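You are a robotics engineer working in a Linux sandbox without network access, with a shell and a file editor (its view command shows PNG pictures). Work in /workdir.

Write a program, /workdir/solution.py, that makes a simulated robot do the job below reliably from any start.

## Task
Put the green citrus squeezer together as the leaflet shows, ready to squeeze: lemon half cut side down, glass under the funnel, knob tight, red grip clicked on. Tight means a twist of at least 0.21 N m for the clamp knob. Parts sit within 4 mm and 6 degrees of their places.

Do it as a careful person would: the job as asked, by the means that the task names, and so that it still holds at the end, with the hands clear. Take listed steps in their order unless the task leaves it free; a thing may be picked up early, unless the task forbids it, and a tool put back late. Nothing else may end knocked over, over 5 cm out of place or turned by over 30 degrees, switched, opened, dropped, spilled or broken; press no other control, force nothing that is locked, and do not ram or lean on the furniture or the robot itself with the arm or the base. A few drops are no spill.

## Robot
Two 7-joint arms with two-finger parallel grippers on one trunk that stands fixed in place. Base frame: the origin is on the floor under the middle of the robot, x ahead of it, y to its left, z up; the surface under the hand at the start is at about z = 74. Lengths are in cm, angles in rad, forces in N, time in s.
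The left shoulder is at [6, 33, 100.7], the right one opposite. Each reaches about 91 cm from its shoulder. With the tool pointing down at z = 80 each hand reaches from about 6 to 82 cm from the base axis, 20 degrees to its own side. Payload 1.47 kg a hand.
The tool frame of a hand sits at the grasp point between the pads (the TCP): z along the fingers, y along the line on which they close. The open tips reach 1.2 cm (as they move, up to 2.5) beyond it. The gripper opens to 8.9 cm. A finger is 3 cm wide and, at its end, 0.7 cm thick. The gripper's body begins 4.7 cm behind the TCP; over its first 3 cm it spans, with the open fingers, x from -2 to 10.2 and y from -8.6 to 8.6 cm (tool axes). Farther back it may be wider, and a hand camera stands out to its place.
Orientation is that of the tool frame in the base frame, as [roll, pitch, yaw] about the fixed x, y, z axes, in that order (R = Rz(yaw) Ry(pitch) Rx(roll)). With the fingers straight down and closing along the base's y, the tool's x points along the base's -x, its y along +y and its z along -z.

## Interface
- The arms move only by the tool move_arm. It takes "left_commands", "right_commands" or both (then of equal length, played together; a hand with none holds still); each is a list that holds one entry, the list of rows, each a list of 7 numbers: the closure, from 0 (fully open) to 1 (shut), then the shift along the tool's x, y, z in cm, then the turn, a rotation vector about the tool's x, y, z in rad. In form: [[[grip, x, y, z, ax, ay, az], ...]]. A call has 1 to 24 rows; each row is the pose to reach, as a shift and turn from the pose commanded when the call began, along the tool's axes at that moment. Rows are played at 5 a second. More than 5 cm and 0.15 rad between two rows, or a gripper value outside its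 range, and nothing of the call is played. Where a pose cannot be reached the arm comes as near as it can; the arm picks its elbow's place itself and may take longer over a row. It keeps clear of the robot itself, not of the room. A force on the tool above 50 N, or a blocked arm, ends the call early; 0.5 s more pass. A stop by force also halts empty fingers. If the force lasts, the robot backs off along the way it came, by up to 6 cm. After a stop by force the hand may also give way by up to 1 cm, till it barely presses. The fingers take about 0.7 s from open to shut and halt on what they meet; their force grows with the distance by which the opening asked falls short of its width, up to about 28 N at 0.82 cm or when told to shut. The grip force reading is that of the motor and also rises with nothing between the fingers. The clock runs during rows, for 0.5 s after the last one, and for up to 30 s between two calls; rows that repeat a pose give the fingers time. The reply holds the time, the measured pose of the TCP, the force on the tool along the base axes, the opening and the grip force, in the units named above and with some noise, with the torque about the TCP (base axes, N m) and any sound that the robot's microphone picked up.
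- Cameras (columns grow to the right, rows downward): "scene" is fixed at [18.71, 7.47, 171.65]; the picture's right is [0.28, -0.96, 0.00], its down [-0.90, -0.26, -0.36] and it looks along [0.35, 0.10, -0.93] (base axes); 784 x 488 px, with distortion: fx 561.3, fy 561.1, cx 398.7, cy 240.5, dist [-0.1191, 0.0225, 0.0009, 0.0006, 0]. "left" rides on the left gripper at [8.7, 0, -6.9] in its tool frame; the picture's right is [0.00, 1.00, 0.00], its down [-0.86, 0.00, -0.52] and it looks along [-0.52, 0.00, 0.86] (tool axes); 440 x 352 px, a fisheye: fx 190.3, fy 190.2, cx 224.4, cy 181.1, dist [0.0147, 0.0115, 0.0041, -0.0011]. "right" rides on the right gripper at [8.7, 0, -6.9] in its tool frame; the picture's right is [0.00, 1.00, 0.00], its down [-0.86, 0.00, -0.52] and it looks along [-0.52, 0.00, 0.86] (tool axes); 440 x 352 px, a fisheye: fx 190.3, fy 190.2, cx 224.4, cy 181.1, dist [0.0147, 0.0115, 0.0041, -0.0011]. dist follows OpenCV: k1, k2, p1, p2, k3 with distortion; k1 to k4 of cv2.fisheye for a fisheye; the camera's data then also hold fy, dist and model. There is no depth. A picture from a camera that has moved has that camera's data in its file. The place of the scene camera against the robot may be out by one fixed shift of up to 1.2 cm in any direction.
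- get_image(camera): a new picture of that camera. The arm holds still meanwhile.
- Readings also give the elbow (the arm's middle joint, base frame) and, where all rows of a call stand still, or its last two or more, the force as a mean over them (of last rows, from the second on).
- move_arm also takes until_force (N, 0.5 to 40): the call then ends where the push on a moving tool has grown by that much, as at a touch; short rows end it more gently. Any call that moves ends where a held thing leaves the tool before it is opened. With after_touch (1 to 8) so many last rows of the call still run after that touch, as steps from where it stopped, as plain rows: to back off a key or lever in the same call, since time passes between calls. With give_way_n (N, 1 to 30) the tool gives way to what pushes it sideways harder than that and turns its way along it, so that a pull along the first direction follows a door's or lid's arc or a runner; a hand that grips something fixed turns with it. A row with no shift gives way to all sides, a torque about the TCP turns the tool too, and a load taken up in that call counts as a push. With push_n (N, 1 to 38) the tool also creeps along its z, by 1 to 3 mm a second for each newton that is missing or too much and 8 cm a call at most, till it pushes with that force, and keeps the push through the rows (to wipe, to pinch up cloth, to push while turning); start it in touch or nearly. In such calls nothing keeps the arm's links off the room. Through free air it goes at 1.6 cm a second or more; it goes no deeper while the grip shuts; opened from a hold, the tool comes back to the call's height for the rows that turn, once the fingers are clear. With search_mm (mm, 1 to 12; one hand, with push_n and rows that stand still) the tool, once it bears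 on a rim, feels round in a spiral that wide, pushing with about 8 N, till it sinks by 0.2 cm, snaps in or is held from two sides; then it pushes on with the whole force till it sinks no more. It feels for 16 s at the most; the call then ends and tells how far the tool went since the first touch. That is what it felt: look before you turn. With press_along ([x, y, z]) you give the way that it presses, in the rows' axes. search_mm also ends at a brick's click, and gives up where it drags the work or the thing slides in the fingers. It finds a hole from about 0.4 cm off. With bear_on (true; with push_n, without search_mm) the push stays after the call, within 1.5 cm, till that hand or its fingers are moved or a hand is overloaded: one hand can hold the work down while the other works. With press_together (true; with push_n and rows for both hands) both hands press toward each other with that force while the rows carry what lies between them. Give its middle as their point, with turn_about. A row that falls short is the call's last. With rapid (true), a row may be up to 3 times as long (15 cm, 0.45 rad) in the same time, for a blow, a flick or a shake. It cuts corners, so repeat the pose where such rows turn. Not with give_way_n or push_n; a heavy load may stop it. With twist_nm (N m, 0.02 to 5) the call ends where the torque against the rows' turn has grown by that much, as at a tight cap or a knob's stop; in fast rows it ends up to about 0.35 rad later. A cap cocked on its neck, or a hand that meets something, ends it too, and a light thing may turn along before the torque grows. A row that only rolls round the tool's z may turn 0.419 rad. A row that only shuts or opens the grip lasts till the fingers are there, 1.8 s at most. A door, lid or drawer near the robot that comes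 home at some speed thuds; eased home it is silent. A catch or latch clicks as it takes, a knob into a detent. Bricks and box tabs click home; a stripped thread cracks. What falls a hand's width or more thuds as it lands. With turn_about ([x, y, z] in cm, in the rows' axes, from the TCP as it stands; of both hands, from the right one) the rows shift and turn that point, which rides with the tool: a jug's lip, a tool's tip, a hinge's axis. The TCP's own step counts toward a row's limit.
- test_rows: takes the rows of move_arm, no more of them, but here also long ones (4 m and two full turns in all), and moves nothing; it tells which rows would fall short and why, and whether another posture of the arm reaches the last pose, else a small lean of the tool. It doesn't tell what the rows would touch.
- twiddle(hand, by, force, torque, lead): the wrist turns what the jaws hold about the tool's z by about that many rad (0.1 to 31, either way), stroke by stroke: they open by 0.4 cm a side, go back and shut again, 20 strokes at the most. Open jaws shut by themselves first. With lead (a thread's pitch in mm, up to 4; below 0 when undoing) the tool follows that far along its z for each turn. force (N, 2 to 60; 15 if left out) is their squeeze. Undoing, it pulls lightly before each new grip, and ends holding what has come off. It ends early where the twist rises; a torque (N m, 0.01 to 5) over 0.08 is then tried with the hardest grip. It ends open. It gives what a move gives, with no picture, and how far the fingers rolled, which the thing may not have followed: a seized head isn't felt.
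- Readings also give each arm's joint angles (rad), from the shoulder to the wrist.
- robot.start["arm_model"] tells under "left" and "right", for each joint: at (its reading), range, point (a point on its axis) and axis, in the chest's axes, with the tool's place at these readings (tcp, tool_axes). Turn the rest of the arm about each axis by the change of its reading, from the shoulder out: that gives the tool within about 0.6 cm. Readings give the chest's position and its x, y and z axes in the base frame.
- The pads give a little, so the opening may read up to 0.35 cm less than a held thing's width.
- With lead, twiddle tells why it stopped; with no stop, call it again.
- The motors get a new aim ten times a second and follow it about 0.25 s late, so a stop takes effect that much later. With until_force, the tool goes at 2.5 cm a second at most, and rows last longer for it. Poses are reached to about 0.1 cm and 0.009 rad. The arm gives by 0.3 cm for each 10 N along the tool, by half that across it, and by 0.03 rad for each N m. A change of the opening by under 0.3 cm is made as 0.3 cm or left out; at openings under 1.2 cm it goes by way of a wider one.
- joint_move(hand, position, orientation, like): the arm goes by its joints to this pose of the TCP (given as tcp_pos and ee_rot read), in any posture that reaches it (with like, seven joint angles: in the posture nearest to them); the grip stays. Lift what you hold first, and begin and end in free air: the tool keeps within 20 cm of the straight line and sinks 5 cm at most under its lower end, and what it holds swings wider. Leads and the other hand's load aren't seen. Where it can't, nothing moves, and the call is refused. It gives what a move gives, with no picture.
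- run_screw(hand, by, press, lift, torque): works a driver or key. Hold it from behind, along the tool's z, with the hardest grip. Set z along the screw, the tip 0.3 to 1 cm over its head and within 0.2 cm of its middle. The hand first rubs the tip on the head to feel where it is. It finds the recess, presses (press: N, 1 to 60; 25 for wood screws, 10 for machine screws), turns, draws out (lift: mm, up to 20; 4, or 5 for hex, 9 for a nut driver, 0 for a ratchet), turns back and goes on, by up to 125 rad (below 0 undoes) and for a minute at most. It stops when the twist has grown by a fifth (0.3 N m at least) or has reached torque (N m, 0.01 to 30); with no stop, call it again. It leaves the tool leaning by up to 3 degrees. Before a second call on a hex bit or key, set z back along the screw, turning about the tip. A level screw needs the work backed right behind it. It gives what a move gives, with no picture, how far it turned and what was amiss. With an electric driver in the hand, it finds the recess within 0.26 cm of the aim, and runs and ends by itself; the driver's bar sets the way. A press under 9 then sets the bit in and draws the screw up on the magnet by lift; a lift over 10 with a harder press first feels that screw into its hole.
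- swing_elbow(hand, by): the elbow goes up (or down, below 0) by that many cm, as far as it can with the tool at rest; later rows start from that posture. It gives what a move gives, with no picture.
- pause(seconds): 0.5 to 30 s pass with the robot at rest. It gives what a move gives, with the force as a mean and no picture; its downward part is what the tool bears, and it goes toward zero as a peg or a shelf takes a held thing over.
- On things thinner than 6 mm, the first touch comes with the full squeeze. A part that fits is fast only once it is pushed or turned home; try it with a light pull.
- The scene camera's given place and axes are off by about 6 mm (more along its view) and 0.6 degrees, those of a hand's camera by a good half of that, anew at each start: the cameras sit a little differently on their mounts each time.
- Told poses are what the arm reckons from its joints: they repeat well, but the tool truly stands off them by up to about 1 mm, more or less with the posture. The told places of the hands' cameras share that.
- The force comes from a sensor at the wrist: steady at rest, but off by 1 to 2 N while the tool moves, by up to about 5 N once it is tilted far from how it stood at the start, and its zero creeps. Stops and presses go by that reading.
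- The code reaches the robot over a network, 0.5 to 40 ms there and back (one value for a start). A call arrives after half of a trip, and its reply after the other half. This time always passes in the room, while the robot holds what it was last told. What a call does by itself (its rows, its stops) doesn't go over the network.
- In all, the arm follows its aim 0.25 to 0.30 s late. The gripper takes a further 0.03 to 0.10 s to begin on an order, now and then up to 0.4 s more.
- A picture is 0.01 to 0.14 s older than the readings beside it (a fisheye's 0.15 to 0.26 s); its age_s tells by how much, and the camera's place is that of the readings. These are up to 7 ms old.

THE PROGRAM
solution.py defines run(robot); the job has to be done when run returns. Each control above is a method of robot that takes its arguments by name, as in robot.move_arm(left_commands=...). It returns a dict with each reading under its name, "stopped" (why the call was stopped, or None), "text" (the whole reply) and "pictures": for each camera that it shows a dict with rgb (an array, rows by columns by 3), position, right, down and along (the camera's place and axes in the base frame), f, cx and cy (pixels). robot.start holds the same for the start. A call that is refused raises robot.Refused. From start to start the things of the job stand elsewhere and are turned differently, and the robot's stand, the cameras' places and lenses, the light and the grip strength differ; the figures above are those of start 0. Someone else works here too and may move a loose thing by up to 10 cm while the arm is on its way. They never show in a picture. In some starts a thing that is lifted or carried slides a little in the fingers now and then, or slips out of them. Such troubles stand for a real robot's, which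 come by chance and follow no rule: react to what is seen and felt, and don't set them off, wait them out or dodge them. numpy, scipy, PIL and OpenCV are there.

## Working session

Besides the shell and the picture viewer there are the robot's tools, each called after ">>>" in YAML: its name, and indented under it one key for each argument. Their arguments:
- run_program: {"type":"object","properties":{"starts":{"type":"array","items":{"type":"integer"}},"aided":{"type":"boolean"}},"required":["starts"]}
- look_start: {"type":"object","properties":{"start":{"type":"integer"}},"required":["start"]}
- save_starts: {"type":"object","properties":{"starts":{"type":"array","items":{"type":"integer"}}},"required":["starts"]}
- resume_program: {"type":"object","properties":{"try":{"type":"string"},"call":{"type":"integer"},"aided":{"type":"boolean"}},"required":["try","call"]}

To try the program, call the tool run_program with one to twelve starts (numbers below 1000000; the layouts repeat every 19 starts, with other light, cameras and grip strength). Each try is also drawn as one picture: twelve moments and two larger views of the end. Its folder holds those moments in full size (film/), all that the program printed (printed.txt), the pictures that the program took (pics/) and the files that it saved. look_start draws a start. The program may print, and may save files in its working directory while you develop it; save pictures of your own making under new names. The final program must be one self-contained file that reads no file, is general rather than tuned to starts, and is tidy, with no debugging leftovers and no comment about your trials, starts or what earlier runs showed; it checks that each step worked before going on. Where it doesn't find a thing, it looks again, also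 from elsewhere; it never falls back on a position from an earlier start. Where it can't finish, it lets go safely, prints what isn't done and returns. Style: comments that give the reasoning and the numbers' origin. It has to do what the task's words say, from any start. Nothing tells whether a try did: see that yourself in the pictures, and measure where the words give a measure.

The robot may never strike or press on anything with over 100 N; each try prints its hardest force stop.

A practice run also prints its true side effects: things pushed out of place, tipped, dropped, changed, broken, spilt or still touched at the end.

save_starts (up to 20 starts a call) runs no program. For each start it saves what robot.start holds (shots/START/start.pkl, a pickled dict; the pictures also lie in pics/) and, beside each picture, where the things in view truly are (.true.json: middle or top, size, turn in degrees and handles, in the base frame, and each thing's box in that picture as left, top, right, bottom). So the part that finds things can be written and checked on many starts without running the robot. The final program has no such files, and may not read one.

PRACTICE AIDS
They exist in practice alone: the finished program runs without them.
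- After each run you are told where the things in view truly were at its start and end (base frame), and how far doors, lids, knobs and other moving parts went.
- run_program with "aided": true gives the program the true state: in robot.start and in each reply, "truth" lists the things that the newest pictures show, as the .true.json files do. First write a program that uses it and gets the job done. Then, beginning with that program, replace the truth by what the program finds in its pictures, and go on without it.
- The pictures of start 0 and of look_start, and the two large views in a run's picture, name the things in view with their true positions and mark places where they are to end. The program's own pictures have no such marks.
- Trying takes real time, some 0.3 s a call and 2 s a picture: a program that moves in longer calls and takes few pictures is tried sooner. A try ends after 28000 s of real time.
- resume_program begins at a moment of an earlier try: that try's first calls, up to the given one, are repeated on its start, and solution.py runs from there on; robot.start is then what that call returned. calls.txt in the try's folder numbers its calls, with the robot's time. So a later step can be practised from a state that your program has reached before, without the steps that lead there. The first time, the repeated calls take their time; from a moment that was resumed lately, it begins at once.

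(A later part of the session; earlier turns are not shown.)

```bash
cd /workdir && ls dev src && wc -l src/* && cat dev/mk.sh dev/res.sh dev/stub.py && cat dev/drv.py
```

```text
dev:
__pycache__
a.txt
aid.py
b.txt
b1.py
build.py
c1.py
cal0.pkl
cal1.pkl
cal2a.pkl
cal2b.pkl
dish.pkl
drv.py
e1.py
e2.py
e3.py
e4.py
ed.py
ev.py
f1.py
f2.py
g1.py
g2.py
g3.py
g4.py
g5.py
glass.pkl
h1.py
h2.py
h3.py
id_a.pkl
id_b.pkl
k1.py
k2.py
k3.py
kin.py
lemon.pkl
lib.py
lib0.py
lib1.py
lint.py
m1.py
m2.py
m3.py
m4.py
m5.py
m6.py
mk.sh
mkcups.sh
mklemon.sh
mount0.pkl
mv.py
n.sh
p1.py
par4.pkl
proto.py
q1.py
q2.py
q3.py
r1.py
r2.py
rec.py
res.sh
s1.py
s2.py
safe1.py
safe2.py
safe3.py
shape_dev.py
stub.py
t1.py
t2.py
t3.py
t4.py
t5.py
t6.py
t7.py
t8.py
tc_a.pkl
tc_b.pkl
u1.py
u10.py
u2.py
u3.py
u4.py
u5.py
u6.py
u7.py
u8.py
u9.py
v1.py
vt.py
w1.py
w2.py
w3.py
w4.py
w5.py
w6.py
w7.py
x1.py
x2.py
x3.py
y1.py
y2.py
y3.py
y4.py

src:
10_geom.py
20_shape.py
30_parts.py
40_vision.py
45_top.py
50_arm.py
55_grasps.py
60_body.py
80_mover.py
85_watcher.py
90_job.py
    89 src/10_geom.py
   183 src/20_shape.py
   245 src/30_parts.py
   257 src/40_vision.py
   365 src/45_top.py
   215 src/50_arm.py
   208 src/55_grasps.py
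    99 src/60_body.py
   139 src/80_mover.py
   264 src/85_watcher.py
   582 src/90_job.py
  2646 total
#!/bin/bash
cd /workdir; cat src/*.py > dev/lib.py
#!/bin/bash
# res.sh RUN k upto : solution.py resumes from that state
cd /workdir; dev/mk.sh
cat > solution.py <<EOT
import os
os.environ['OMP_NUM_THREADS']=os.environ['OPENBLAS_NUM_THREADS']='1'
import sys; sys.path.insert(0,'/workdir/dev')
from drv import *
def run(robot): go(robot,'/workdir/runs/$1/state_$2.pkl',$3)
EOT
grep "== state $2 " runs/$1/notes.txt
import os
os.environ['OMP_NUM_THREADS']=os.environ['OPENBLAS_NUM_THREADS']='1'
import sys; sys.path.insert(0,'/workdir/dev')
from drv import *
def run(robot): go(robot)
from rec import *
import traceback,os
Picture.taken=0
def fmt(x):
    if isinstance(x,np.ndarray) and x.shape==(4,4): return '['+' '.join('%.2f'%v for v in x[:3,3])+' | '+' '.join('%.1f'%v for v in np.degrees(rotvec(x[:3,:3])))+']'
    if isinstance(x,np.ndarray) and x.ndim: return '['+' '.join('%.2f'%v for v in x.ravel())+']'
    if isinstance(x,(float,np.floating,np.ndarray)): return '%.2f'%x
    return str(x)
class Dev(Job):
    tag=''
    def note(s,*w):
        with open('notes.txt','a') as f: print(f'{s.robot.n:4d} p{Picture.taken:<3d} {s.reply["clock"]:6.0f}',*map(fmt,w),file=f)
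        if w[0] in('TROUBLE','SLID'): print(s.robot.n,s.tag,*[fmt(x)[:60] for x in w[1:]])
    def do(s,c,**a):
        r=super().do(c,**a)
        ex={k:v for k,v in r.items() if not k.startswith(('left_','right_','chest')) and k not in('text','pictures','truth','clock','arm_model') and v and 'joints allow' not in k}
        if ex: s.note('     >>',c,str(ex)[:260])
        return r
    def snap(s,n):
        p=super().snap(n); p.number=Picture.taken=Picture.taken+1; e=entry(s,p,s.tag); e['fix']={h:s.cameras[h].fix for h in HANDS}; e['n']=p.number; e['call']=s.robot.n
        with open('pics.pkl','ab') as f: pickle.dump(e,f)
        return p
    def true(s,th):
        at=th.pose if th.carrier is None else s.tool(th.carrier)@th.pose
        m=apply(at,th.shape.ball[0]); c=[t for t in s.robot.truth or [] if NAMES.get(t['name'])==th.kind]
        if c:
            t=min(c,key=lambda t:np.linalg.norm(np.array(t['centre'])-m)); return f"true-mine {fmt(np.array(t['centre'])-m)} yaw {t['yaw']} tilt {t['tilt']}"
        return ''
    def check_hold(s,part,p):
        try: super().check_hold(part,p)
        finally: s.note('      ',s.true(part))
    def check_part(s,part,p):
        try: super().check_part(part,p)
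        finally: s.note('      ',s.true(part))
    def check_seated(s,part,p):
        try: return super().check_seated(part,p)
        finally: s.note('      ',s.true(part),'| stand',s.true(s.stand))
    def reach_for(s,part,ways):
        w=super().reach_for(part,ways); h,g=w.hand,w.grasp; T=s.tool(h); s.note('reach',part.kind,h,GRASPS[part.kind].index(g),len(ways),T[:3,3],'tilt',np.degrees(np.arccos(-T[2,2])),'cost',w.cost); return w
    def save(s,k):
        r=s.robot; s.robot=None; rep=s.reply; s.reply={a:b for a,b in rep.items() if a!='pictures'}; s.n=r.n; s.taken=Picture.taken
        sh=[(t,t.shape) for t in s.things if t.kind in SHAPES]
        for t,_ in sh: t.shape=None
        pickle.dump(s,open(f'state_{k}.pkl','wb')); s.robot=r; s.reply=rep
        for t,x in sh: t.shape=x
        s.note('== state',k,'call',r.n,'cpu',round(time.process_time()))
def resume(robot,state):
    j=pickle.load(open(state,'rb')); j.robot=Counter(robot,j.n); j.reply=robot.start; Picture.taken=j.taken; j.grasp=None; j.__dict__.setdefault('reseated',[]); j.__dict__.setdefault('unconfirmed',[]); j.__dict__.setdefault('tight',False); j.__dict__.setdefault('vain_searches',0)
    for t in j.things: t.shape=t.shape or SHAPES[t.kind]
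    return j
def go(robot,state=None,upto=12):
    j=resume(robot,state) if state else Dev(Counter(robot))
    pickle.dump({k:v for k,v in robot.start.items() if k!='pictures'},open('start.pkl','wb'))
    try:
        if not state:
            j.tag='survey'; j.survey(); j.note('found',*[t.kind for t in j.things]); j.save(0)
        for k in range(len(j.fitted),upto):
            j.tag=f'{k}{STEPS[k][0]}'; j.advance(); j.save(k+1)
        j.withdraw()
        print('DONE' if not j.undone() else j.undone()[:2],j.reply['clock'],'cpu',round(time.process_time()))
    except Stuck as e: print('STUCK',j.tag,j.robot.n,e); j.withdraw()
    except Exception: print('CRASH',j.tag,j.robot.n,traceback.format_exc()[-700:])
def pics(run):
    d=f'/workdir/runs/{run}/'
    class R: start=pickle.load(open(d+'start.pkl','rb'))
    b=Mover(R); P={}
    with open(d+'pics.pkl','rb') as f:
        while True:
            try: e=pickle.load(f)
            except EOFError: break
            b.reply=e['read']; cam=Camera(e['cam']); cam.fix=e['fix'].get(e['cam'],np.eye(4))
            p=Picture(e['pic'],cam,{h:b.tool(h) for h in HANDS},{h:b.gap(h) for h in HANDS},{h:b.whole_arm(h) for h in HANDS})
            p.tag=e['tag']; p.truth=e['truth']; p.read=e['read']; p.things=[Thing(*t) for t in e['things']]; p.loads=[t for t in p.things if t.carrier]; p.call=e['call']; P[e['n']]=p
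    return b,P
class Dropper(Dev):
    drops=()
    def do(s,c,**a):
        if c=='move_arm':
            for h in HANDS:
                rows=a.get(h+'_commands'); p=s.load(h)
                if rows and p and p.kind in s.drops and len(rows[0])>=10 and 'until_force' not in a:
                    s.drops.remove(p.kind); rows=rows[0]; k=int(s.rng.integers(3,min(12,len(rows)-3)))
                    a[h+'_commands']=[[r if i<k else [max(0,1-(s.grasp.width+0.8)/FULL_GAP)]+r[1:] for i,r in enumerate(rows[:k+2])]]
                    r=super().do(c,**a); s.note('DROP',p.kind,k,s.tool(h)[:3,3]); s.reply[h+'_gripper_force']=0; return r
        return super().do(c,**a)
    def truth_of(s,kind):
        return [(t['centre'],t['yaw'],t['tilt']) for t in s.robot.truth or [] if NAMES.get(t['name'])==kind]
def drop_test(robot,kinds):
    j=Dropper(Counter(robot)); j.drops=list(kinds); j.rng=np.random.default_rng(int(time.time()*1e3)%10000)
    pickle.dump({k:v for k,v in robot.start.items() if k!='pictures'},open('start.pkl','wb'))
    j.tag='survey'; j.survey(); j.note('found',*[t.kind for t in j.things]); j.save(0)
    for n,kind in enumerate(kinds):
        j.tag='drop '+kind
        try:
            part=[t for t in j.loose if t.kind==kind][0]
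            host,place=[(h,p) for k,h,p in STEPS if k==kind][0]
            step=Step(part,j.stand,place if host=='stand' else pose((CUP_AXIS,0,11.65)))
            j.fetch(step); h=part.carrier
            cost=j.seat_costs(step,h,[inv(part.pose)],j.grasp.width)[0]
            j.travel(h,[step.tool_at(step.lead+1.5,step.turns[i],inv(part.pose)) for i in np.argsort(cost)[:3]])
            j.set_down(part); print(kind,'not dropped')
        except Slipped:
            at=part.middle; ps=list(j.closer_views([at],30)); tr=j.truth_of(kind)
            j.note('LANDED',kind,at,tr); print(kind,round(at[2]-74),[(t[0][2],t[2]) for t in tr],end='; ')
            j.things.remove(part); j.see_clutter(ps+list(j.overviews()))
        except Exception as e: print(kind,'ERR',repr(e)[:60],end='; ')
    j.withdraw()
def again(robot,state,upto=12):
    """survey afresh from a resumed moment"""
    j=resume(robot,state); j.closure=dict.fromkeys(HANDS,0.0); j.rise(); j.fitted=[]
    st=pickle.load(open(os.path.dirname(state)+'/start.pkl','rb')); pickle.dump(st,open('start.pkl','wb'))
    for c in j.cameras.values(): c.fix=np.eye(4)
    try:
        j.tag='survey'; j.survey(); j.note('found',*[t.kind for t in j.things]); j.save(0)
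        for k in range(upto):
            j.tag=f'{k}{STEPS[k][0]}'; j.advance(); j.save(k+1)
        j.withdraw(); print('DONE' if not j.undone() else j.undone()[:2],j.reply['clock'],'cpu',round(time.process_time()))
    except Stuck as e: print('STUCK',j.tag,j.robot.n,e); j.withdraw()
    except Exception: print('CRASH',j.tag,j.robot.n,traceback.format_exc()[-700:])
def flip_test(robot,state,kind,upto):
    import lib
    j=resume(robot,state); pickle.dump(pickle.load(open(os.path.dirname(state)+'/start.pkl','rb')),open('start.pkl','wb')); j.tag='flip'
    part=[t for t in j.loose if t.kind==kind][0]
    for lean in (20,35,10,45):
        costs={h:[0 if g.at[2,2]>-0.55 and g.cost<DETOUR else 1e3 for g in GRASPS[kind]] for h in HANDS}
        j.pick(part,[w for w in j.ways_to_take(part,part.pose,costs) if w.cost<100][:8])
        keep=lib.puttings; flipped=FALLEN[kind][0]; r=LEANS[kind][0]
        lib.puttings=lambda k:[(shifted(turned_about(flipped,s*r*EX,s*np.radians(lean)*EY),h*EZ),flipped) for s in (1,-1) for h in (6,8,10,12,14)]
        h=part.carrier; places=sorted(j.places_to_put(part,None),key=lambda p:p[0])[:6]; j.travel(h,[p[1] for p in places])
        part.pose,part.carrier=j.tool(h)@part.pose,None; j.jaws(h,FULL_GAP); j.stand_still(h); j.line(h,shifted(j.tool(h),6*EZ)); lib.puttings=keep
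        j.search([part]); j.note('after flip',part.pose,j.true(part)); j.save(20)
        if 'tilt 180' in j.true(part): break
    for k in range(len(j.fitted),upto):
        j.tag=f'{k}{STEPS[k][0]}'; j.advance(); j.save(k+1)
    j.withdraw(); print('END',j.reply['clock'])
```

```bash
cd /workdir && cat src/55_grasps.py && cat src/30_parts.py
```

```text
# ---------------------------------------------------------------- grasps

DETOUR = 50  # what it costs to put a part down and take it anew: more than any way without that


class Grasp:
    """A tool pose in the frame of a part that rests so, its width there, the spare opening, and the grasp's cost."""

    def __init__(self, rest, at, width, spare, cost):
        self.up, self.at, self.width, self.cost = rest[2, :3], inv(rest) @ at, width, cost
        self.opening = min(FULL_GAP, width + spare)


def pinches(width, low, tilts, spare=1.8, azimuths=(0,), cost=0.0, best=0, rest=np.eye(4), along=0.0):
    """Grasps across a part's axis, leaning by each of tilts (degrees), with the lowest finger corner at height low."""
    found = []
    for azimuth, degrees in product(azimuths, tilts):
        tilt = np.radians(degrees)
        R = pointing(azimuth, tilt)
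        # A leaning finger is set forward, so that its low corner comes near the part's axis.
        tip = np.r_[apply(rest, along * EZ)[:2], low + FINGER_HALF_WIDTH * abs(np.sin(tilt))]
        tcp = tip + heading(azimuth) * 0.8 * np.sin(tilt) - R[:, 2] * tip_reach(width)
        found.append(Grasp(rest, pose(tcp, R), width, spare, cost + abs(degrees - best) / 30))
    return found


def rescues(kind, width, along):
    """Grasps that stand a fallen part up again: the nearer they come from its top, the more they can turn it."""
    found = []
    for rest in FALLEN[kind]:
        low = max(0.3, apply(rest, along * EZ)[2] - 1.3)
        found += pinches(width, low, (-60, -50, -36, 0, 26, 38), 1.8, BOTH, rest=rest, along=along)
    for grasp in found:
        grasp.cost = DETOUR + 10 * angle_between(grasp.at[:3, 2], -EZ)
    return found


def collar_rescues():
    """Grasps across and along a fallen head's collar, each as deep as the table and the rest of the head allow.

    From its side no single turn stands it up: a grasp from its back brings the collar up, then one from its top will do.
    """
    found, skin = [], cKDTree(SHAPES["head"].skin)
    for rest, (axis, width), degrees, sign in product(FALLEN["head"], ((EY, 2.7), (EZ, 6.0)), range(0, 360, 15), (1, -1)):
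        along, balls = apply(pose(turn=axis * np.radians(degrees)), EX), hand_balls(width + 1.8)
        axes = np.c_[np.cross(sign * axis, along), sign * axis, along]
        for depth in (1.1, 0.6, 0.1) if rest[2, :3] @ along < -0.3 else ():
            at = pose(3 * EZ + (depth - tip_reach(width)) * along, axes)
            middles = apply(at, balls[:, :3])
            if (np.minimum(skin.query(middles)[0], apply(rest, middles)[:, 2] - 0.3) > balls[:, 3] + 0.25).all():
                cost = DETOUR + 10 * angle_between(along, -EZ) + 8 * angle_between(along, EX) - 2 * depth
                found.append(Grasp(rest, rest @ at, width, 1.8, cost))
                break
    return found


TILTS = (-60, -48, -36, -30, -24, -18, -12, 0, 8, 16, 24, 28, 32, 36, 40, 50)
EVEN_TILTS = (-54, -45, *range(-36, 37, 6))
BOTH = (0, np.pi)
OVER_RIM = pinches(3.9, 1.55, (0, 6, -6), 2.0)  # for a lemon in the strainer, whose rim is 1.43 cm over its floor
ROD_HOLD = 7.6  # on the long end; a rod that lies the other way round has its collar there
# Parts that go down the column are held so far from the side that the palm passes it:
# at 38 degrees with the camera on the low side, at 58 with the camera on the high side.
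# The lemon is taken low and upright, where the pads meet its steepest part.
# The widths are those that the jaws read.
GRASPS = dict(
    dish=pinches(5.94, 0.52, TILTS, 2.2) + rescues("dish", 5.86, 0.6),
    glass=pinches(5.12, 3.7, TILTS, 2.2) + rescues("glass", 5.15, 3.7),
    sleeve=pinches(2.87, 1.9, (38, 42, 48, 24, 0, -24), best=38) + pinches(2.87, 1.9, (-58, -64), best=-58, cost=0.5)
    + rescues("sleeve", 2.87, 2.6),
    bracket=pinches(2.7, 0.15, (37, 40, 24, 12, 0, -12, -24, -36, -48), azimuths=BOTH, best=37)
    + pinches(2.7, 0.15, (-58,), azimuths=BOTH, best=-58, cost=0.5),
    funnel=pinches(7.02, 3.6, TILTS, 1.8) + rescues("funnel", 7.02, 4.1),
    strainer=pinches(6.23, 0.75, TILTS, 2.0) + rescues("strainer", 6.23, 0.8),
    lemon=pinches(4.76, 0.08, (0,), 2.3) + pinches(4.66, 0.08, (-8, -4, 4, 8), 2.4, cost=1)
    + pinches(4.55, 0.08, [t for t in TILTS if abs(t) > 8], 2.5, cost=2) + OVER_RIM + rescues("lemon", 4.8, 0.2),
    head=pinches(2.7, 3.0, EVEN_TILTS, 1.4, BOTH) + collar_rescues(),
    knob=pinches(3.1, 0.45, (0, 12, 24, 36), 2.0) + pinches(3.1, 0.45, (-12, -24, -36, -48), 2.0, cost=2)
    + rescues("knob", 3.1, 1.0),
    rod=pinches(1.0, 0.12, EVEN_TILTS, 2.2, BOTH, rest=LYING["rod"], along=ROD_HOLD),
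    grip=pinches(2.37, 0.3, EVEN_TILTS, 2.0, BOTH, rest=LYING["grip"], along=3.4))


def rod_skew(angle):
    """The turn of the lying rod about the upright through the place where it is held."""
    lying = LYING["rod"]
    return inv(lying) @ turned_about(lying, apply(lying, (0, 0, ROD_HOLD)), EZ * angle)


ROUND = [yawed(k * np.pi / 12) for k in range(24)]


def pick_turns(kind, at):
    """The turns that leave a part as it was where it lies, each with the wider opening that it needs."""
    if kind == "rod":  # too far off to be taken square, it is taken askew and swings into line as the jaws shut
        return [(rod_skew(a), 4 * abs(a)) for a in (0, -0.4, 0.4, -0.75, 0.75)]
    if on_end(at):
        turns = ROUND if kind in ROUND_KINDS else ROUND[::3] if kind == "knob" else ROUND[:1]
    else:
        turns = ROUND[:1] + [end_for_end("sleeve")] * (kind == "sleeve")
    return [(turn, 0) for turn in turns]


# Flat parts fall onto their bottoms from a lean: the radius there, and angles short of those at which they balance.
LEANS = dict(lemon=(2.44, [52]), dish=(2.7, [66, 72]), strainer=(3.07, [66, 72]))


def puttings(kind):
    """How a part can be put down, the best way first: its pose as it is let go of, and as it then lies.

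    Where the fingers stand out beyond the part, it falls the last cm.
    """
    (usual, *fallen), (radius, leans) = rests(kind), LEANS.get(kind, (0, []))
    leaning = [turned_about(usual, sign * radius * EX, sign * np.radians(lean) * EY)
               for lean, sign in product(leans, (1, -1))]
    ways = [(at, usual) for at in [usual] + leaning] + [(at, at) for at in fallen]
    return [(shifted(put, height * EZ), lies) for put, lies in ways for height in (0.3, 1.2)]


def run_lengths(cycle):
    """For each entry of a closed ring of flags, how many set ones stand in an unbroken row with it."""
    labels = ndimage.label(np.tile(cycle, 3))[0]
    return np.bincount(labels)[labels][len(cycle):-len(cycle)] * cycle


SEAT_TURNS = dict(bracket=ROUND[:1], head=ROUND[:1])

# How far above its seat a part is when it begins to mate, and when the fingers can take it no farther:
# they don't fit into the strainer beside the lemon, and the knob stops on the first thread.
LEAD_IN = dict(dish=0.45, glass=1.3, funnel=3.4, strainer=0.8, lemon=1.5, knob=STUD_TOP - SHOULDER,
               rod=ROD_DEPTH, grip=GRIP_DEPTH)
STOP_SHORT = dict(lemon=1.47, strainer=0.1, knob=0.7, grip=0.2)
HOVER = 6.5  # from this far back the open fingers clear the part that they are to take
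RETREAT = 5.0  # and from this far back one that they have let go of


class Step:
    def __init__(self, part, host, place):
        self.part, self.host, self.place = part, host, place
        self.lead = LEAD_IN.get(part.kind, STUD_TOP - place[2, 3])
        self.short = STOP_SHORT.get(part.kind, 0.0)
        self.turns = SEAT_TURNS.get(part.kind, ROUND)

    @property
    def seat(self):
        return self.host.pose @ self.place

    def tool_at(self, height, turn, hold):
        """The tool's pose with the part this far above its seat; hold is the tool's pose in the part's frame."""
        return self.seat @ turn @ pose((0, 0, height)) @ hold

    def stops(self, turn, hold):
        """Tool poses with the part in, let go of, half-way in and over its seat."""
        inserted = self.tool_at(self.short, turn, hold)
        above = [self.tool_at(f * (self.lead + 1.5), turn, hold) for f in (0.5, 1)]
        return [inserted, backed(inserted, RETREAT)] + above


def backed(T, by):
    return T @ pose((0, 0, -by))


def in_and_out(over, way):
    """The path on which a tool takes a part from over its place along that way, and then retreats."""
    there = shifted(over, way)
    return straight(over, there) + straight(there, backed(there, RETREAT))


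def ease(arm, rest, stops, room, gap):
    """Cost of having the tool at each row's poses in turn: 0 with room to spare, inf where it can't be done."""
    stops = np.array(stops)
    cost = np.full(len(stops), np.inf)
    alive = np.flatnonzero(np.linalg.norm(apply_each(stops[:, 0], (0, 0, -15)) - arm.shoulder, axis=1) < 84)
    if not len(alive):
        return cost
    Q, error = arm.solve(stops[alive, 0], rest)
    total = np.zeros(len(alive))
    for k in range(stops.shape[1]):
        if k:
            Q, error = arm.track(Q, stops[alive, k], 5)
        slack = arm.room(Q)
        keep = (error < 0.08) & (slack > 0.05)
        alive, Q, total, slack = alive[keep], Q[keep], total[keep], slack[keep]
        if not len(alive):
            return cost
        clear = room.clearance(*arm.balls(Q, gap))
        here = 3 * ((1 - np.minimum(slack / 0.6, 1)) ** 2 + (slack < 0.09) + (1 - np.minimum(clear / 1.2, 1)) ** 2)
        total = np.maximum(total, here + 0.04 * ((Q - rest)[:, :6] ** 2).sum(1))
        alive, Q, total = alive[clear > 0.05], Q[clear > 0.05], total[clear > 0.05]
        if not len(alive):
            return cost
    cost[alive] = total
    return cost


def cheapest(costs, count):
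    """The indices of so many of the lowest costs, without those of what can't be done."""
    return [i for i in np.argsort(costs)[:count] if np.isfinite(costs[i])]


def apply_each(poses, point):
    return poses[:, :3, :3] @ np.array(point, float) + poses[:, :3, 3]


def pick_stops(tool):
    return [tool, backed(tool, HOVER), shifted(tool, 4 * EZ)]


# ---------------------------------------------------------------- the kit
# Sizes were measured on the parts with the hand cameras. Each part's frame has
# its origin at the bottom of its mating axis and z the way it points when
# fitted. The stand's frame is at the foot of the column, x toward the dish.

CUP_AXIS = 6.25  # from the column to the axis that dish, glass, funnel and lemon share
SHOULDER = 22.2  # where the square column ends and the threaded stud begins
STUD_TOP = 23.8
SOCKET = pose((3.86, 3.0, 7.31), EY * np.radians(-20))  # mouth of the lever socket, in the head's frame
ROD_STUB, ROD_COLLAR, ROD_LENGTH = 3.15, 4.95, 11.8  # ends of the short stub, the hex collar and the shaft
GRIP_LENGTH = 5.8
ROD_DEPTH = 2.1  # how far the rod goes into its socket
GRIP_DEPTH = 2.55  # how far the red grip goes over the rod


def base_shape():
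    half = [(-2.9, 3.82), (-2.23, 4.99), (-1.21, 5.6), (8.91, 6.32), (10.52, 5.74), (11.64, 4.73), (12.37, 3.28)]
    plate = [(x, -y) for x, y in half] + half[::-1]
    s = Shape(0.3).block(plate, 0.3, 1.33, weight=0).loop(plate, 1.33).loop(plate, 0.3)
    return s.circle(2.07, 1.41, 0.5).circle(1.46, 4.72, 0.5).lathe([(2.05, 1.35), (1.42, 4.75)])


def stand_shape():
    s = base_shape()
    s.block(square(0.74), 4.7, SHOULDER - 0.2, weight=0).loop(square(0.76), SHOULDER - 0.18, trim=0.1)
    for corner in square(0.72):
        s.line((*corner, 5.5), (*corner, SHOULDER - 0.3))
    s.lathe([(0.38, SHOULDER), (0.38, STUD_TOP - 0.06)]).circle(0.37, STUD_TOP - 0.06)
    return s.at(pose((CUP_AXIS, 0, 0))).circle(3.14, 1.41, 0.5)


def dish_shape():
    s = Shape().circle(2.96, 1.3).circle(2.66, 0.28).circle(2.7, 0, 0.3)
    return s.lathe([(2.7, 0), (2.96, 1.3)], capped(frustum_planes(2.64, 0.25, 2.9, 1.3), 0.25, 2), 0.5)


def glass_shape():
    """Its rim's two edges and its thick foot show; its sides hardly do."""
    s = Shape().circle(2.64, 5.65, 0.5).circle(2.31, 5.65, 0.5).circle(1.85, 1.04).circle(2.13, 0.1)
    return s.lathe([(2.1, 0), (2.15, 0.5)], weight=0).lathe([(2.15, 0.5), (2.64, 5.62)], weight=0.15, opaque=False)


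def sleeve_shape():
    s = Shape().circle(1.43, 4.74).circle(1.4, 0.05).circle(1.13, 4.85, 0.3)
    return s.lathe([(1.4, 0), (1.42, 4.76)])


def bracket_shape():
    s = Shape().block(square(1.35), 0, 1.8, prism_planes(square(0.88)), inset=0.06).loop(square(0.88), 1.8, 1.5, 0.15)
    s.block(rectangle(1.35, 2.5, -1, 1), 0, 1.8, weight=0)
    s.at(pose((CUP_AXIS, 0, 0))).circle(3.86, 1.82).circle(3.86, 0, 0.5).circle(3.32, 1.75).circle(3.29, 0, 0.5)
    return s.lathe([(3.86, 0), (3.86, 1.82)], frustum_planes(3.29, 0, 3.34, 1.82))


def funnel_shape():
    s = Shape().circle(3.49, 4.36).circle(2.9, 2.49).circle(1.1, 0.89)
    s.lathe([(1.25, 0), (1.25, 0.8)], frustum_planes(1.2, 0, 1.2, 1), 0)
    s.lathe([(1.25, 0.8), (3.02, 2.2)], frustum_planes(1.1, 0.85, 2.92, 2.35), 0)
    return s.lathe([(3.02, 2.2), (3.5, 4.38)], frustum_planes(2.95, 2.2, 3.2, 4.38), 0.3)


def strainer_shape():
    s = Shape().circle(3.06, 1.58).circle(2.9, 1.68).circle(2.9, 0.27).circle(3.07, 0.04, 0.3)
    return s.lathe([(3.04, 0), (3.08, 1.6)], capped(frustum_planes(2.92, 0.26, 2.9, 1.68), 0.26, 2), 0.5)


def lemon_shape():
    dome = [(2.46 * np.cos(a) ** 0.91, 2.98 * np.sin(a) ** 0.71) for a in np.linspace(0, 1.5, 24)]
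    return Shape(0.1).circle(2.44, 0).lathe(dome)


def head_shape():
    s = Shape().block(square(1.35), 0, 6.0, prism_planes(square(0.87)), inset=0.06).loop(square(0.87), 6.0, 2, 0.15)
    s.block(rectangle(1.35, 3.74, -0.62, 0.62), 2.7, 5.68)
    s.block(rectangle(3.74, 7.6, -1.24, 1.24), 2.4, 5.9, inset=0.08)
    s.at(pose((6.2, 0, 0))).circle(0.595, 8.1).lathe([(0.595, 5.9), (0.595, 8.1)])
    s.circle(2.98, 0).lathe([(2.98, 0), (2.7, 0.8), (2.0, 1.6), (1.0, 2.1)], weight=0)
    s.at(pose((5.01, 0, 4.08), EX * -np.pi / 2)).circle(1.17, 4.06).lathe([(1.17, 1.3), (1.17, 4.06)])
    s.at(SOCKET).circle(0.9, 0).circle(0.52, -0.08, 2)
    return s.lathe([(0.9, -2.2), (0.9, 0)], frustum_planes(0.55, -2, 0.55, 0))


def knob_shape():
    return Shape(0.15).block(polygon(1.6, 8, np.pi / 8), 0.06, 1.9, trim=0.1)


def rod_shape():
    s = Shape().circle(0.49, 0, 2).lathe([(0.49, 0), (0.49, ROD_STUB)])
    s.block(polygon(0.86, 6, np.pi / 6), ROD_STUB, ROD_COLLAR, trim=0.05)
    return s.lathe([(0.49, ROD_COLLAR), (0.49, ROD_LENGTH - 0.05)]).circle(0.49, ROD_LENGTH - 0.05, 2)


def grip_shape():
    s = Shape().circle(1.19, 0.03, 2).circle(1.12, GRIP_LENGTH - 0.03, 2)
    return s.lathe([(1.2, 0), (1.2, GRIP_LENGTH)])


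def leaflet_shape():
    """A board on its lower front edge, leaning back along x."""
    s = Shape(0.8, 1.0).at(pose(turn=EY * np.radians(22)))
    corners = [(0, -21, 0), (0, 21, 0), (0, 21, 28.5), (0, -21, 28.5)]
    for a, b in zip(corners, corners[1:] + corners[:1]):
        s.line(a, b)
    s.block(rectangle(0, 0.4, -21, 21), 0, 28.5, weight=0)
    s.skin = s.skin * (1, 1.04, 1.02) - 0.8 * EX  # it is light and less well measured than the parts
    return s


SHAPES = dict(leaflet=leaflet_shape(), stand=stand_shape(), dish=dish_shape(), glass=glass_shape(),
              sleeve=sleeve_shape(), bracket=bracket_shape(), funnel=funnel_shape(), strainer=strainer_shape(),
              lemon=lemon_shape(), head=head_shape(), knob=knob_shape(), rod=rod_shape(), grip=grip_shape())

# The leaflet's steps 2 to 13: each part, what it is lined up with, and its place in that one's frame.
# The heights are the sums of the parts below.
STEPS = [("dish", "stand", pose((CUP_AXIS, 0, 1.4))), ("glass", "stand", pose((CUP_AXIS, 0, 1.65))),
         ("sleeve", "stand", pose((0, 0, 4.8))), ("bracket", "stand", pose((0, 0, 9.6))),
         ("funnel", "stand", pose((CUP_AXIS, 0, 8.0))), ("strainer", "funnel", pose((0, 0, 3.65))),
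         ("lemon", "stand", pose((CUP_AXIS, 0, 11.95))), ("sleeve", "stand", pose((0, 0, 11.4))),
         ("head", "stand", pose((0, 0, 16.2))), ("knob", "stand", pose((0, 0, SHOULDER))),
         ("rod", "head", SOCKET @ pose((0, 0, -ROD_DEPTH))), ("grip", "rod", pose((0, 0, ROD_LENGTH - GRIP_DEPTH)))]

# How a part lies on the table, before its own shift and turn. The rod rests on
# a flat of its collar and on its long end, so its stub points 2 degrees up.
LYING = dict(rod=pose((0, 0, 0.75), EY * np.radians(92)) @ pose((0, 0, -4.0)),
             grip=pose((0, 0, 1.2), EY * np.pi / 2) @ pose((0, 0, -GRIP_LENGTH / 2)))


def tipped(foot, shoulder):
    """How a round part lies that has fallen over onto two of its edges, each given as (radius, z)."""
    at = pose(turn=EY * np.arctan2(shoulder[1] - foot[1], shoulder[0] - foot[0]))
    return shifted(at, -apply(at, (foot[0], 0, foot[1]))[2] * EZ)


def resting(kind, up):
    """How a part lies when that direction of its own frame points up."""
    at = pose(turn=swing(up, EZ))
    return shifted(at, -apply(at, SHAPES[kind].skin)[:, 2].min() * EZ)


# The faces of the head's hull that its weight stays over: two with its collar up, three on a side, its top, its back.
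HEAD_UPS = ((-0.97, 0, -0.26), (-0.83, -0.53, -0.19), (-0.02, 0.96, -0.28), (0.46, -0.89, 0), (0.2, -0.89, 0.41),
            (0.29, 0, -0.96), (1, 0, 0))
LENGTHS = dict(grip=GRIP_LENGTH, knob=1.96, sleeve=4.76, dish=1.3, strainer=1.68)  # of parts with two like ends
FLOORS = dict(dish=2.66, strainer=2.9)  # the radii inside


def end_for_end(kind):
    return pose((0, 0, LENGTHS[kind]), np.pi * EX)


# How parts can come to lie that fall over when they slip from the fingers; the lemon rests on its dome at 149 degrees.
FALLEN = dict(sleeve=[tipped((1.42, 0), (1.42, 4.76))], glass=[tipped((2.13, 0.1), (2.64, 5.62))],
              funnel=[tipped((1.27, 0), (3.0, 2.28)), tipped((3.02, 2.2), (3.5, 4.38)), tipped((3.5, 4.38), (0, 4.38))],
              lemon=[tipped((1.4, 2.64), (0.54, 3.15)), tipped((0.1, 2.98), (0, 2.98))],
              knob=[tipped((1.48, 0), (1.48, 1.9)), tipped((1.48, 1.9), (0, 1.9))],
              dish=[end_for_end("dish")], strainer=[end_for_end("strainer")],
              head=[resting("head", up) for up in HEAD_UPS])


def rests(kind):
    """The ways in which a part may lie, the usual one first."""
    return [LYING.get(kind, np.eye(4))] + FALLEN.get(kind, [])


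# What shows against the table: each part's colour, and its silhouette where that isn't its whole shape.
PAINT = dict(stand="green", glass="clear", sleeve="black", knob="black", lemon="yellow", grip="red")
CLEARNESS = defaultdict(lambda: 1.0, glass=0.65)  # the glass's edges get that share of the others' support
SILHOUETTES = dict(SHAPES, stand=base_shape(), glass=Shape().lathe([(2.1, 0), (2.64, 5.62)]))
ROUND_KINDS = ("dish", "glass", "sleeve", "funnel", "strainer", "lemon")


def on_end(at):
    return abs(at[2, 2]) > 0.9


def spins(kind, at):
    """Whether a turn about the upright leaves the part as it is."""
    return kind in ROUND_KINDS and on_end(at)


class Thing:
    """A shape somewhere: its pose is in the base frame, or in the tool frame of the hand that carries it."""

    def __init__(self, kind, at, carrier=None, shape=None):
        self.kind, self.pose, self.carrier = kind, at, carrier
        self.shape = shape or SHAPES[kind]

    @property
    def middle(self):
        return apply(self.pose, self.shape.ball[0])


# ---------------------------------------------------------------- the gripper
# Sizes from the task's description and from a look with the other hand's camera.

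FULL_GAP = 8.88
FINGER_HALF_WIDTH = 1.55
CAMERA_MOUNT = pose((8.65, 0, -6.94), unit([[0, 1, 0], [-0.856, 0, -0.517], [-0.517, 0, 0.856]]).T)


def tip_reach(gap):
    """How far the tips stand beyond the TCP: they swing on 5.5 cm links, 1.2 cm when open, 2.5 cm at most."""
    return np.sqrt(5.5 ** 2 - (gap / 2 - 0.9) ** 2) - 3.0


def pointing(azimuth, tilt):
    """Tool axes with the fingers down, leaning by tilt toward the azimuth; above 0 the camera is on the low side."""
    return (yawed(azimuth) @ pose(turn=np.diag([-1.0, 1, -1])) @ pose(turn=EY * -tilt))[:3, :3]


@lru_cache(None)
def hand_balls(gap):
    """Rows of x, y, z and radius in the tool frame: exact at the fingers, 3 mm too large elsewhere."""
    g, tip, balls = gap / 2, tip_reach(gap), []
    for s in (-1, 1):
        balls += [(x, s * (g + 0.33), tip - z, 0.33) for x in (-1.25, -0.4, 0.4, 1.25) for z in (0.3, 1.0)]
        balls += [(x, s * (g + 0.7), tip - z, 0.7) for x in (-0.9, 0, 0.9) for z in (2.1, 3.2)]
        balls += [(x, s * (g + 1.0), tip - 4.7, 1.2) for x in (-0.6, 0.6)]
        balls += [(0, s * (3.3 + 0.4 * gap), tip - 6, 1.3), (0, s * (5 + 0.33 * gap), tip - 7.6, 1.3)]
        balls += [(0, s * 2.8, -7.3, 2.8), (0, s * 2.1, -10, 3.5), (0, s * 1.1, -13, 4.1)]
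    balls += [(x, y, -6, 1.4) for x in (-1.2, 1.2) for y in (-4, -2, 0, 2, 4)]
    balls += [(0, 0, z, 4.3) for z in (-17, -21, -26)]
    balls += [(-4.4, y, z, 1.85) for y in (-1.6, 0, 1.6) for z in (-9.2, -11.1)]  # the box opposite the camera
    balls += [(9.2, 0, -8.3, 2.4), (6.8, 0, -10.3, 1.1), (5, 0, -11.6, 1.1)]  # the camera and its stalk
    return np.array(balls)


@lru_cache(None)
def hand_shape(gap):
    """The hand as it hides things, and the fingers' outline against the table as its own camera sees it."""
    g, tip, w, s = gap / 2, tip_reach(gap), FINGER_HALF_WIDTH, Shape(0.15, 2.0)
    for k in (-1, 1):
        s.line((w - 0.11, k * (g + 0.25), tip - 0.1), (w - 0.11, k * (g + 0.55), tip - 0.1), 3)
        s.line((w, k * (g + 0.69), tip - 0.3), (w, k * (g + 0.69), tip - 1.3))
        if gap > 3:
            s.line((1.15, k * g, tip - 0.2), (-1.15, k * g, tip - 0.2))
            s.line((-1.45, k * g, tip - 0.6), (-1.45, k * g, tip - 2.6))
        s.block(rectangle(-w, w, *sorted((k * g, k * (g + 0.66)))), tip - 4, tip, weight=0)
        s.block(rectangle(-1.1, 1.1, *sorted((k * g, k * (g + 1.4)))), tip - 4, tip - 1.4, weight=0)
        s.block(rectangle(-1.6, 1.6, *sorted((k * g, k * (g + 2.0)))), tip - 7, tip - 3.8, weight=0)
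        s.block(rectangle(-1.2, 1.2, *sorted((k * 2.0, k * (6 + 0.3 * gap)))), -9, tip - 5, weight=0)
    s.block(rectangle(-2.6, 2.6, -5.2, 5.2), -15, -4.7, weight=0)
    return s
```

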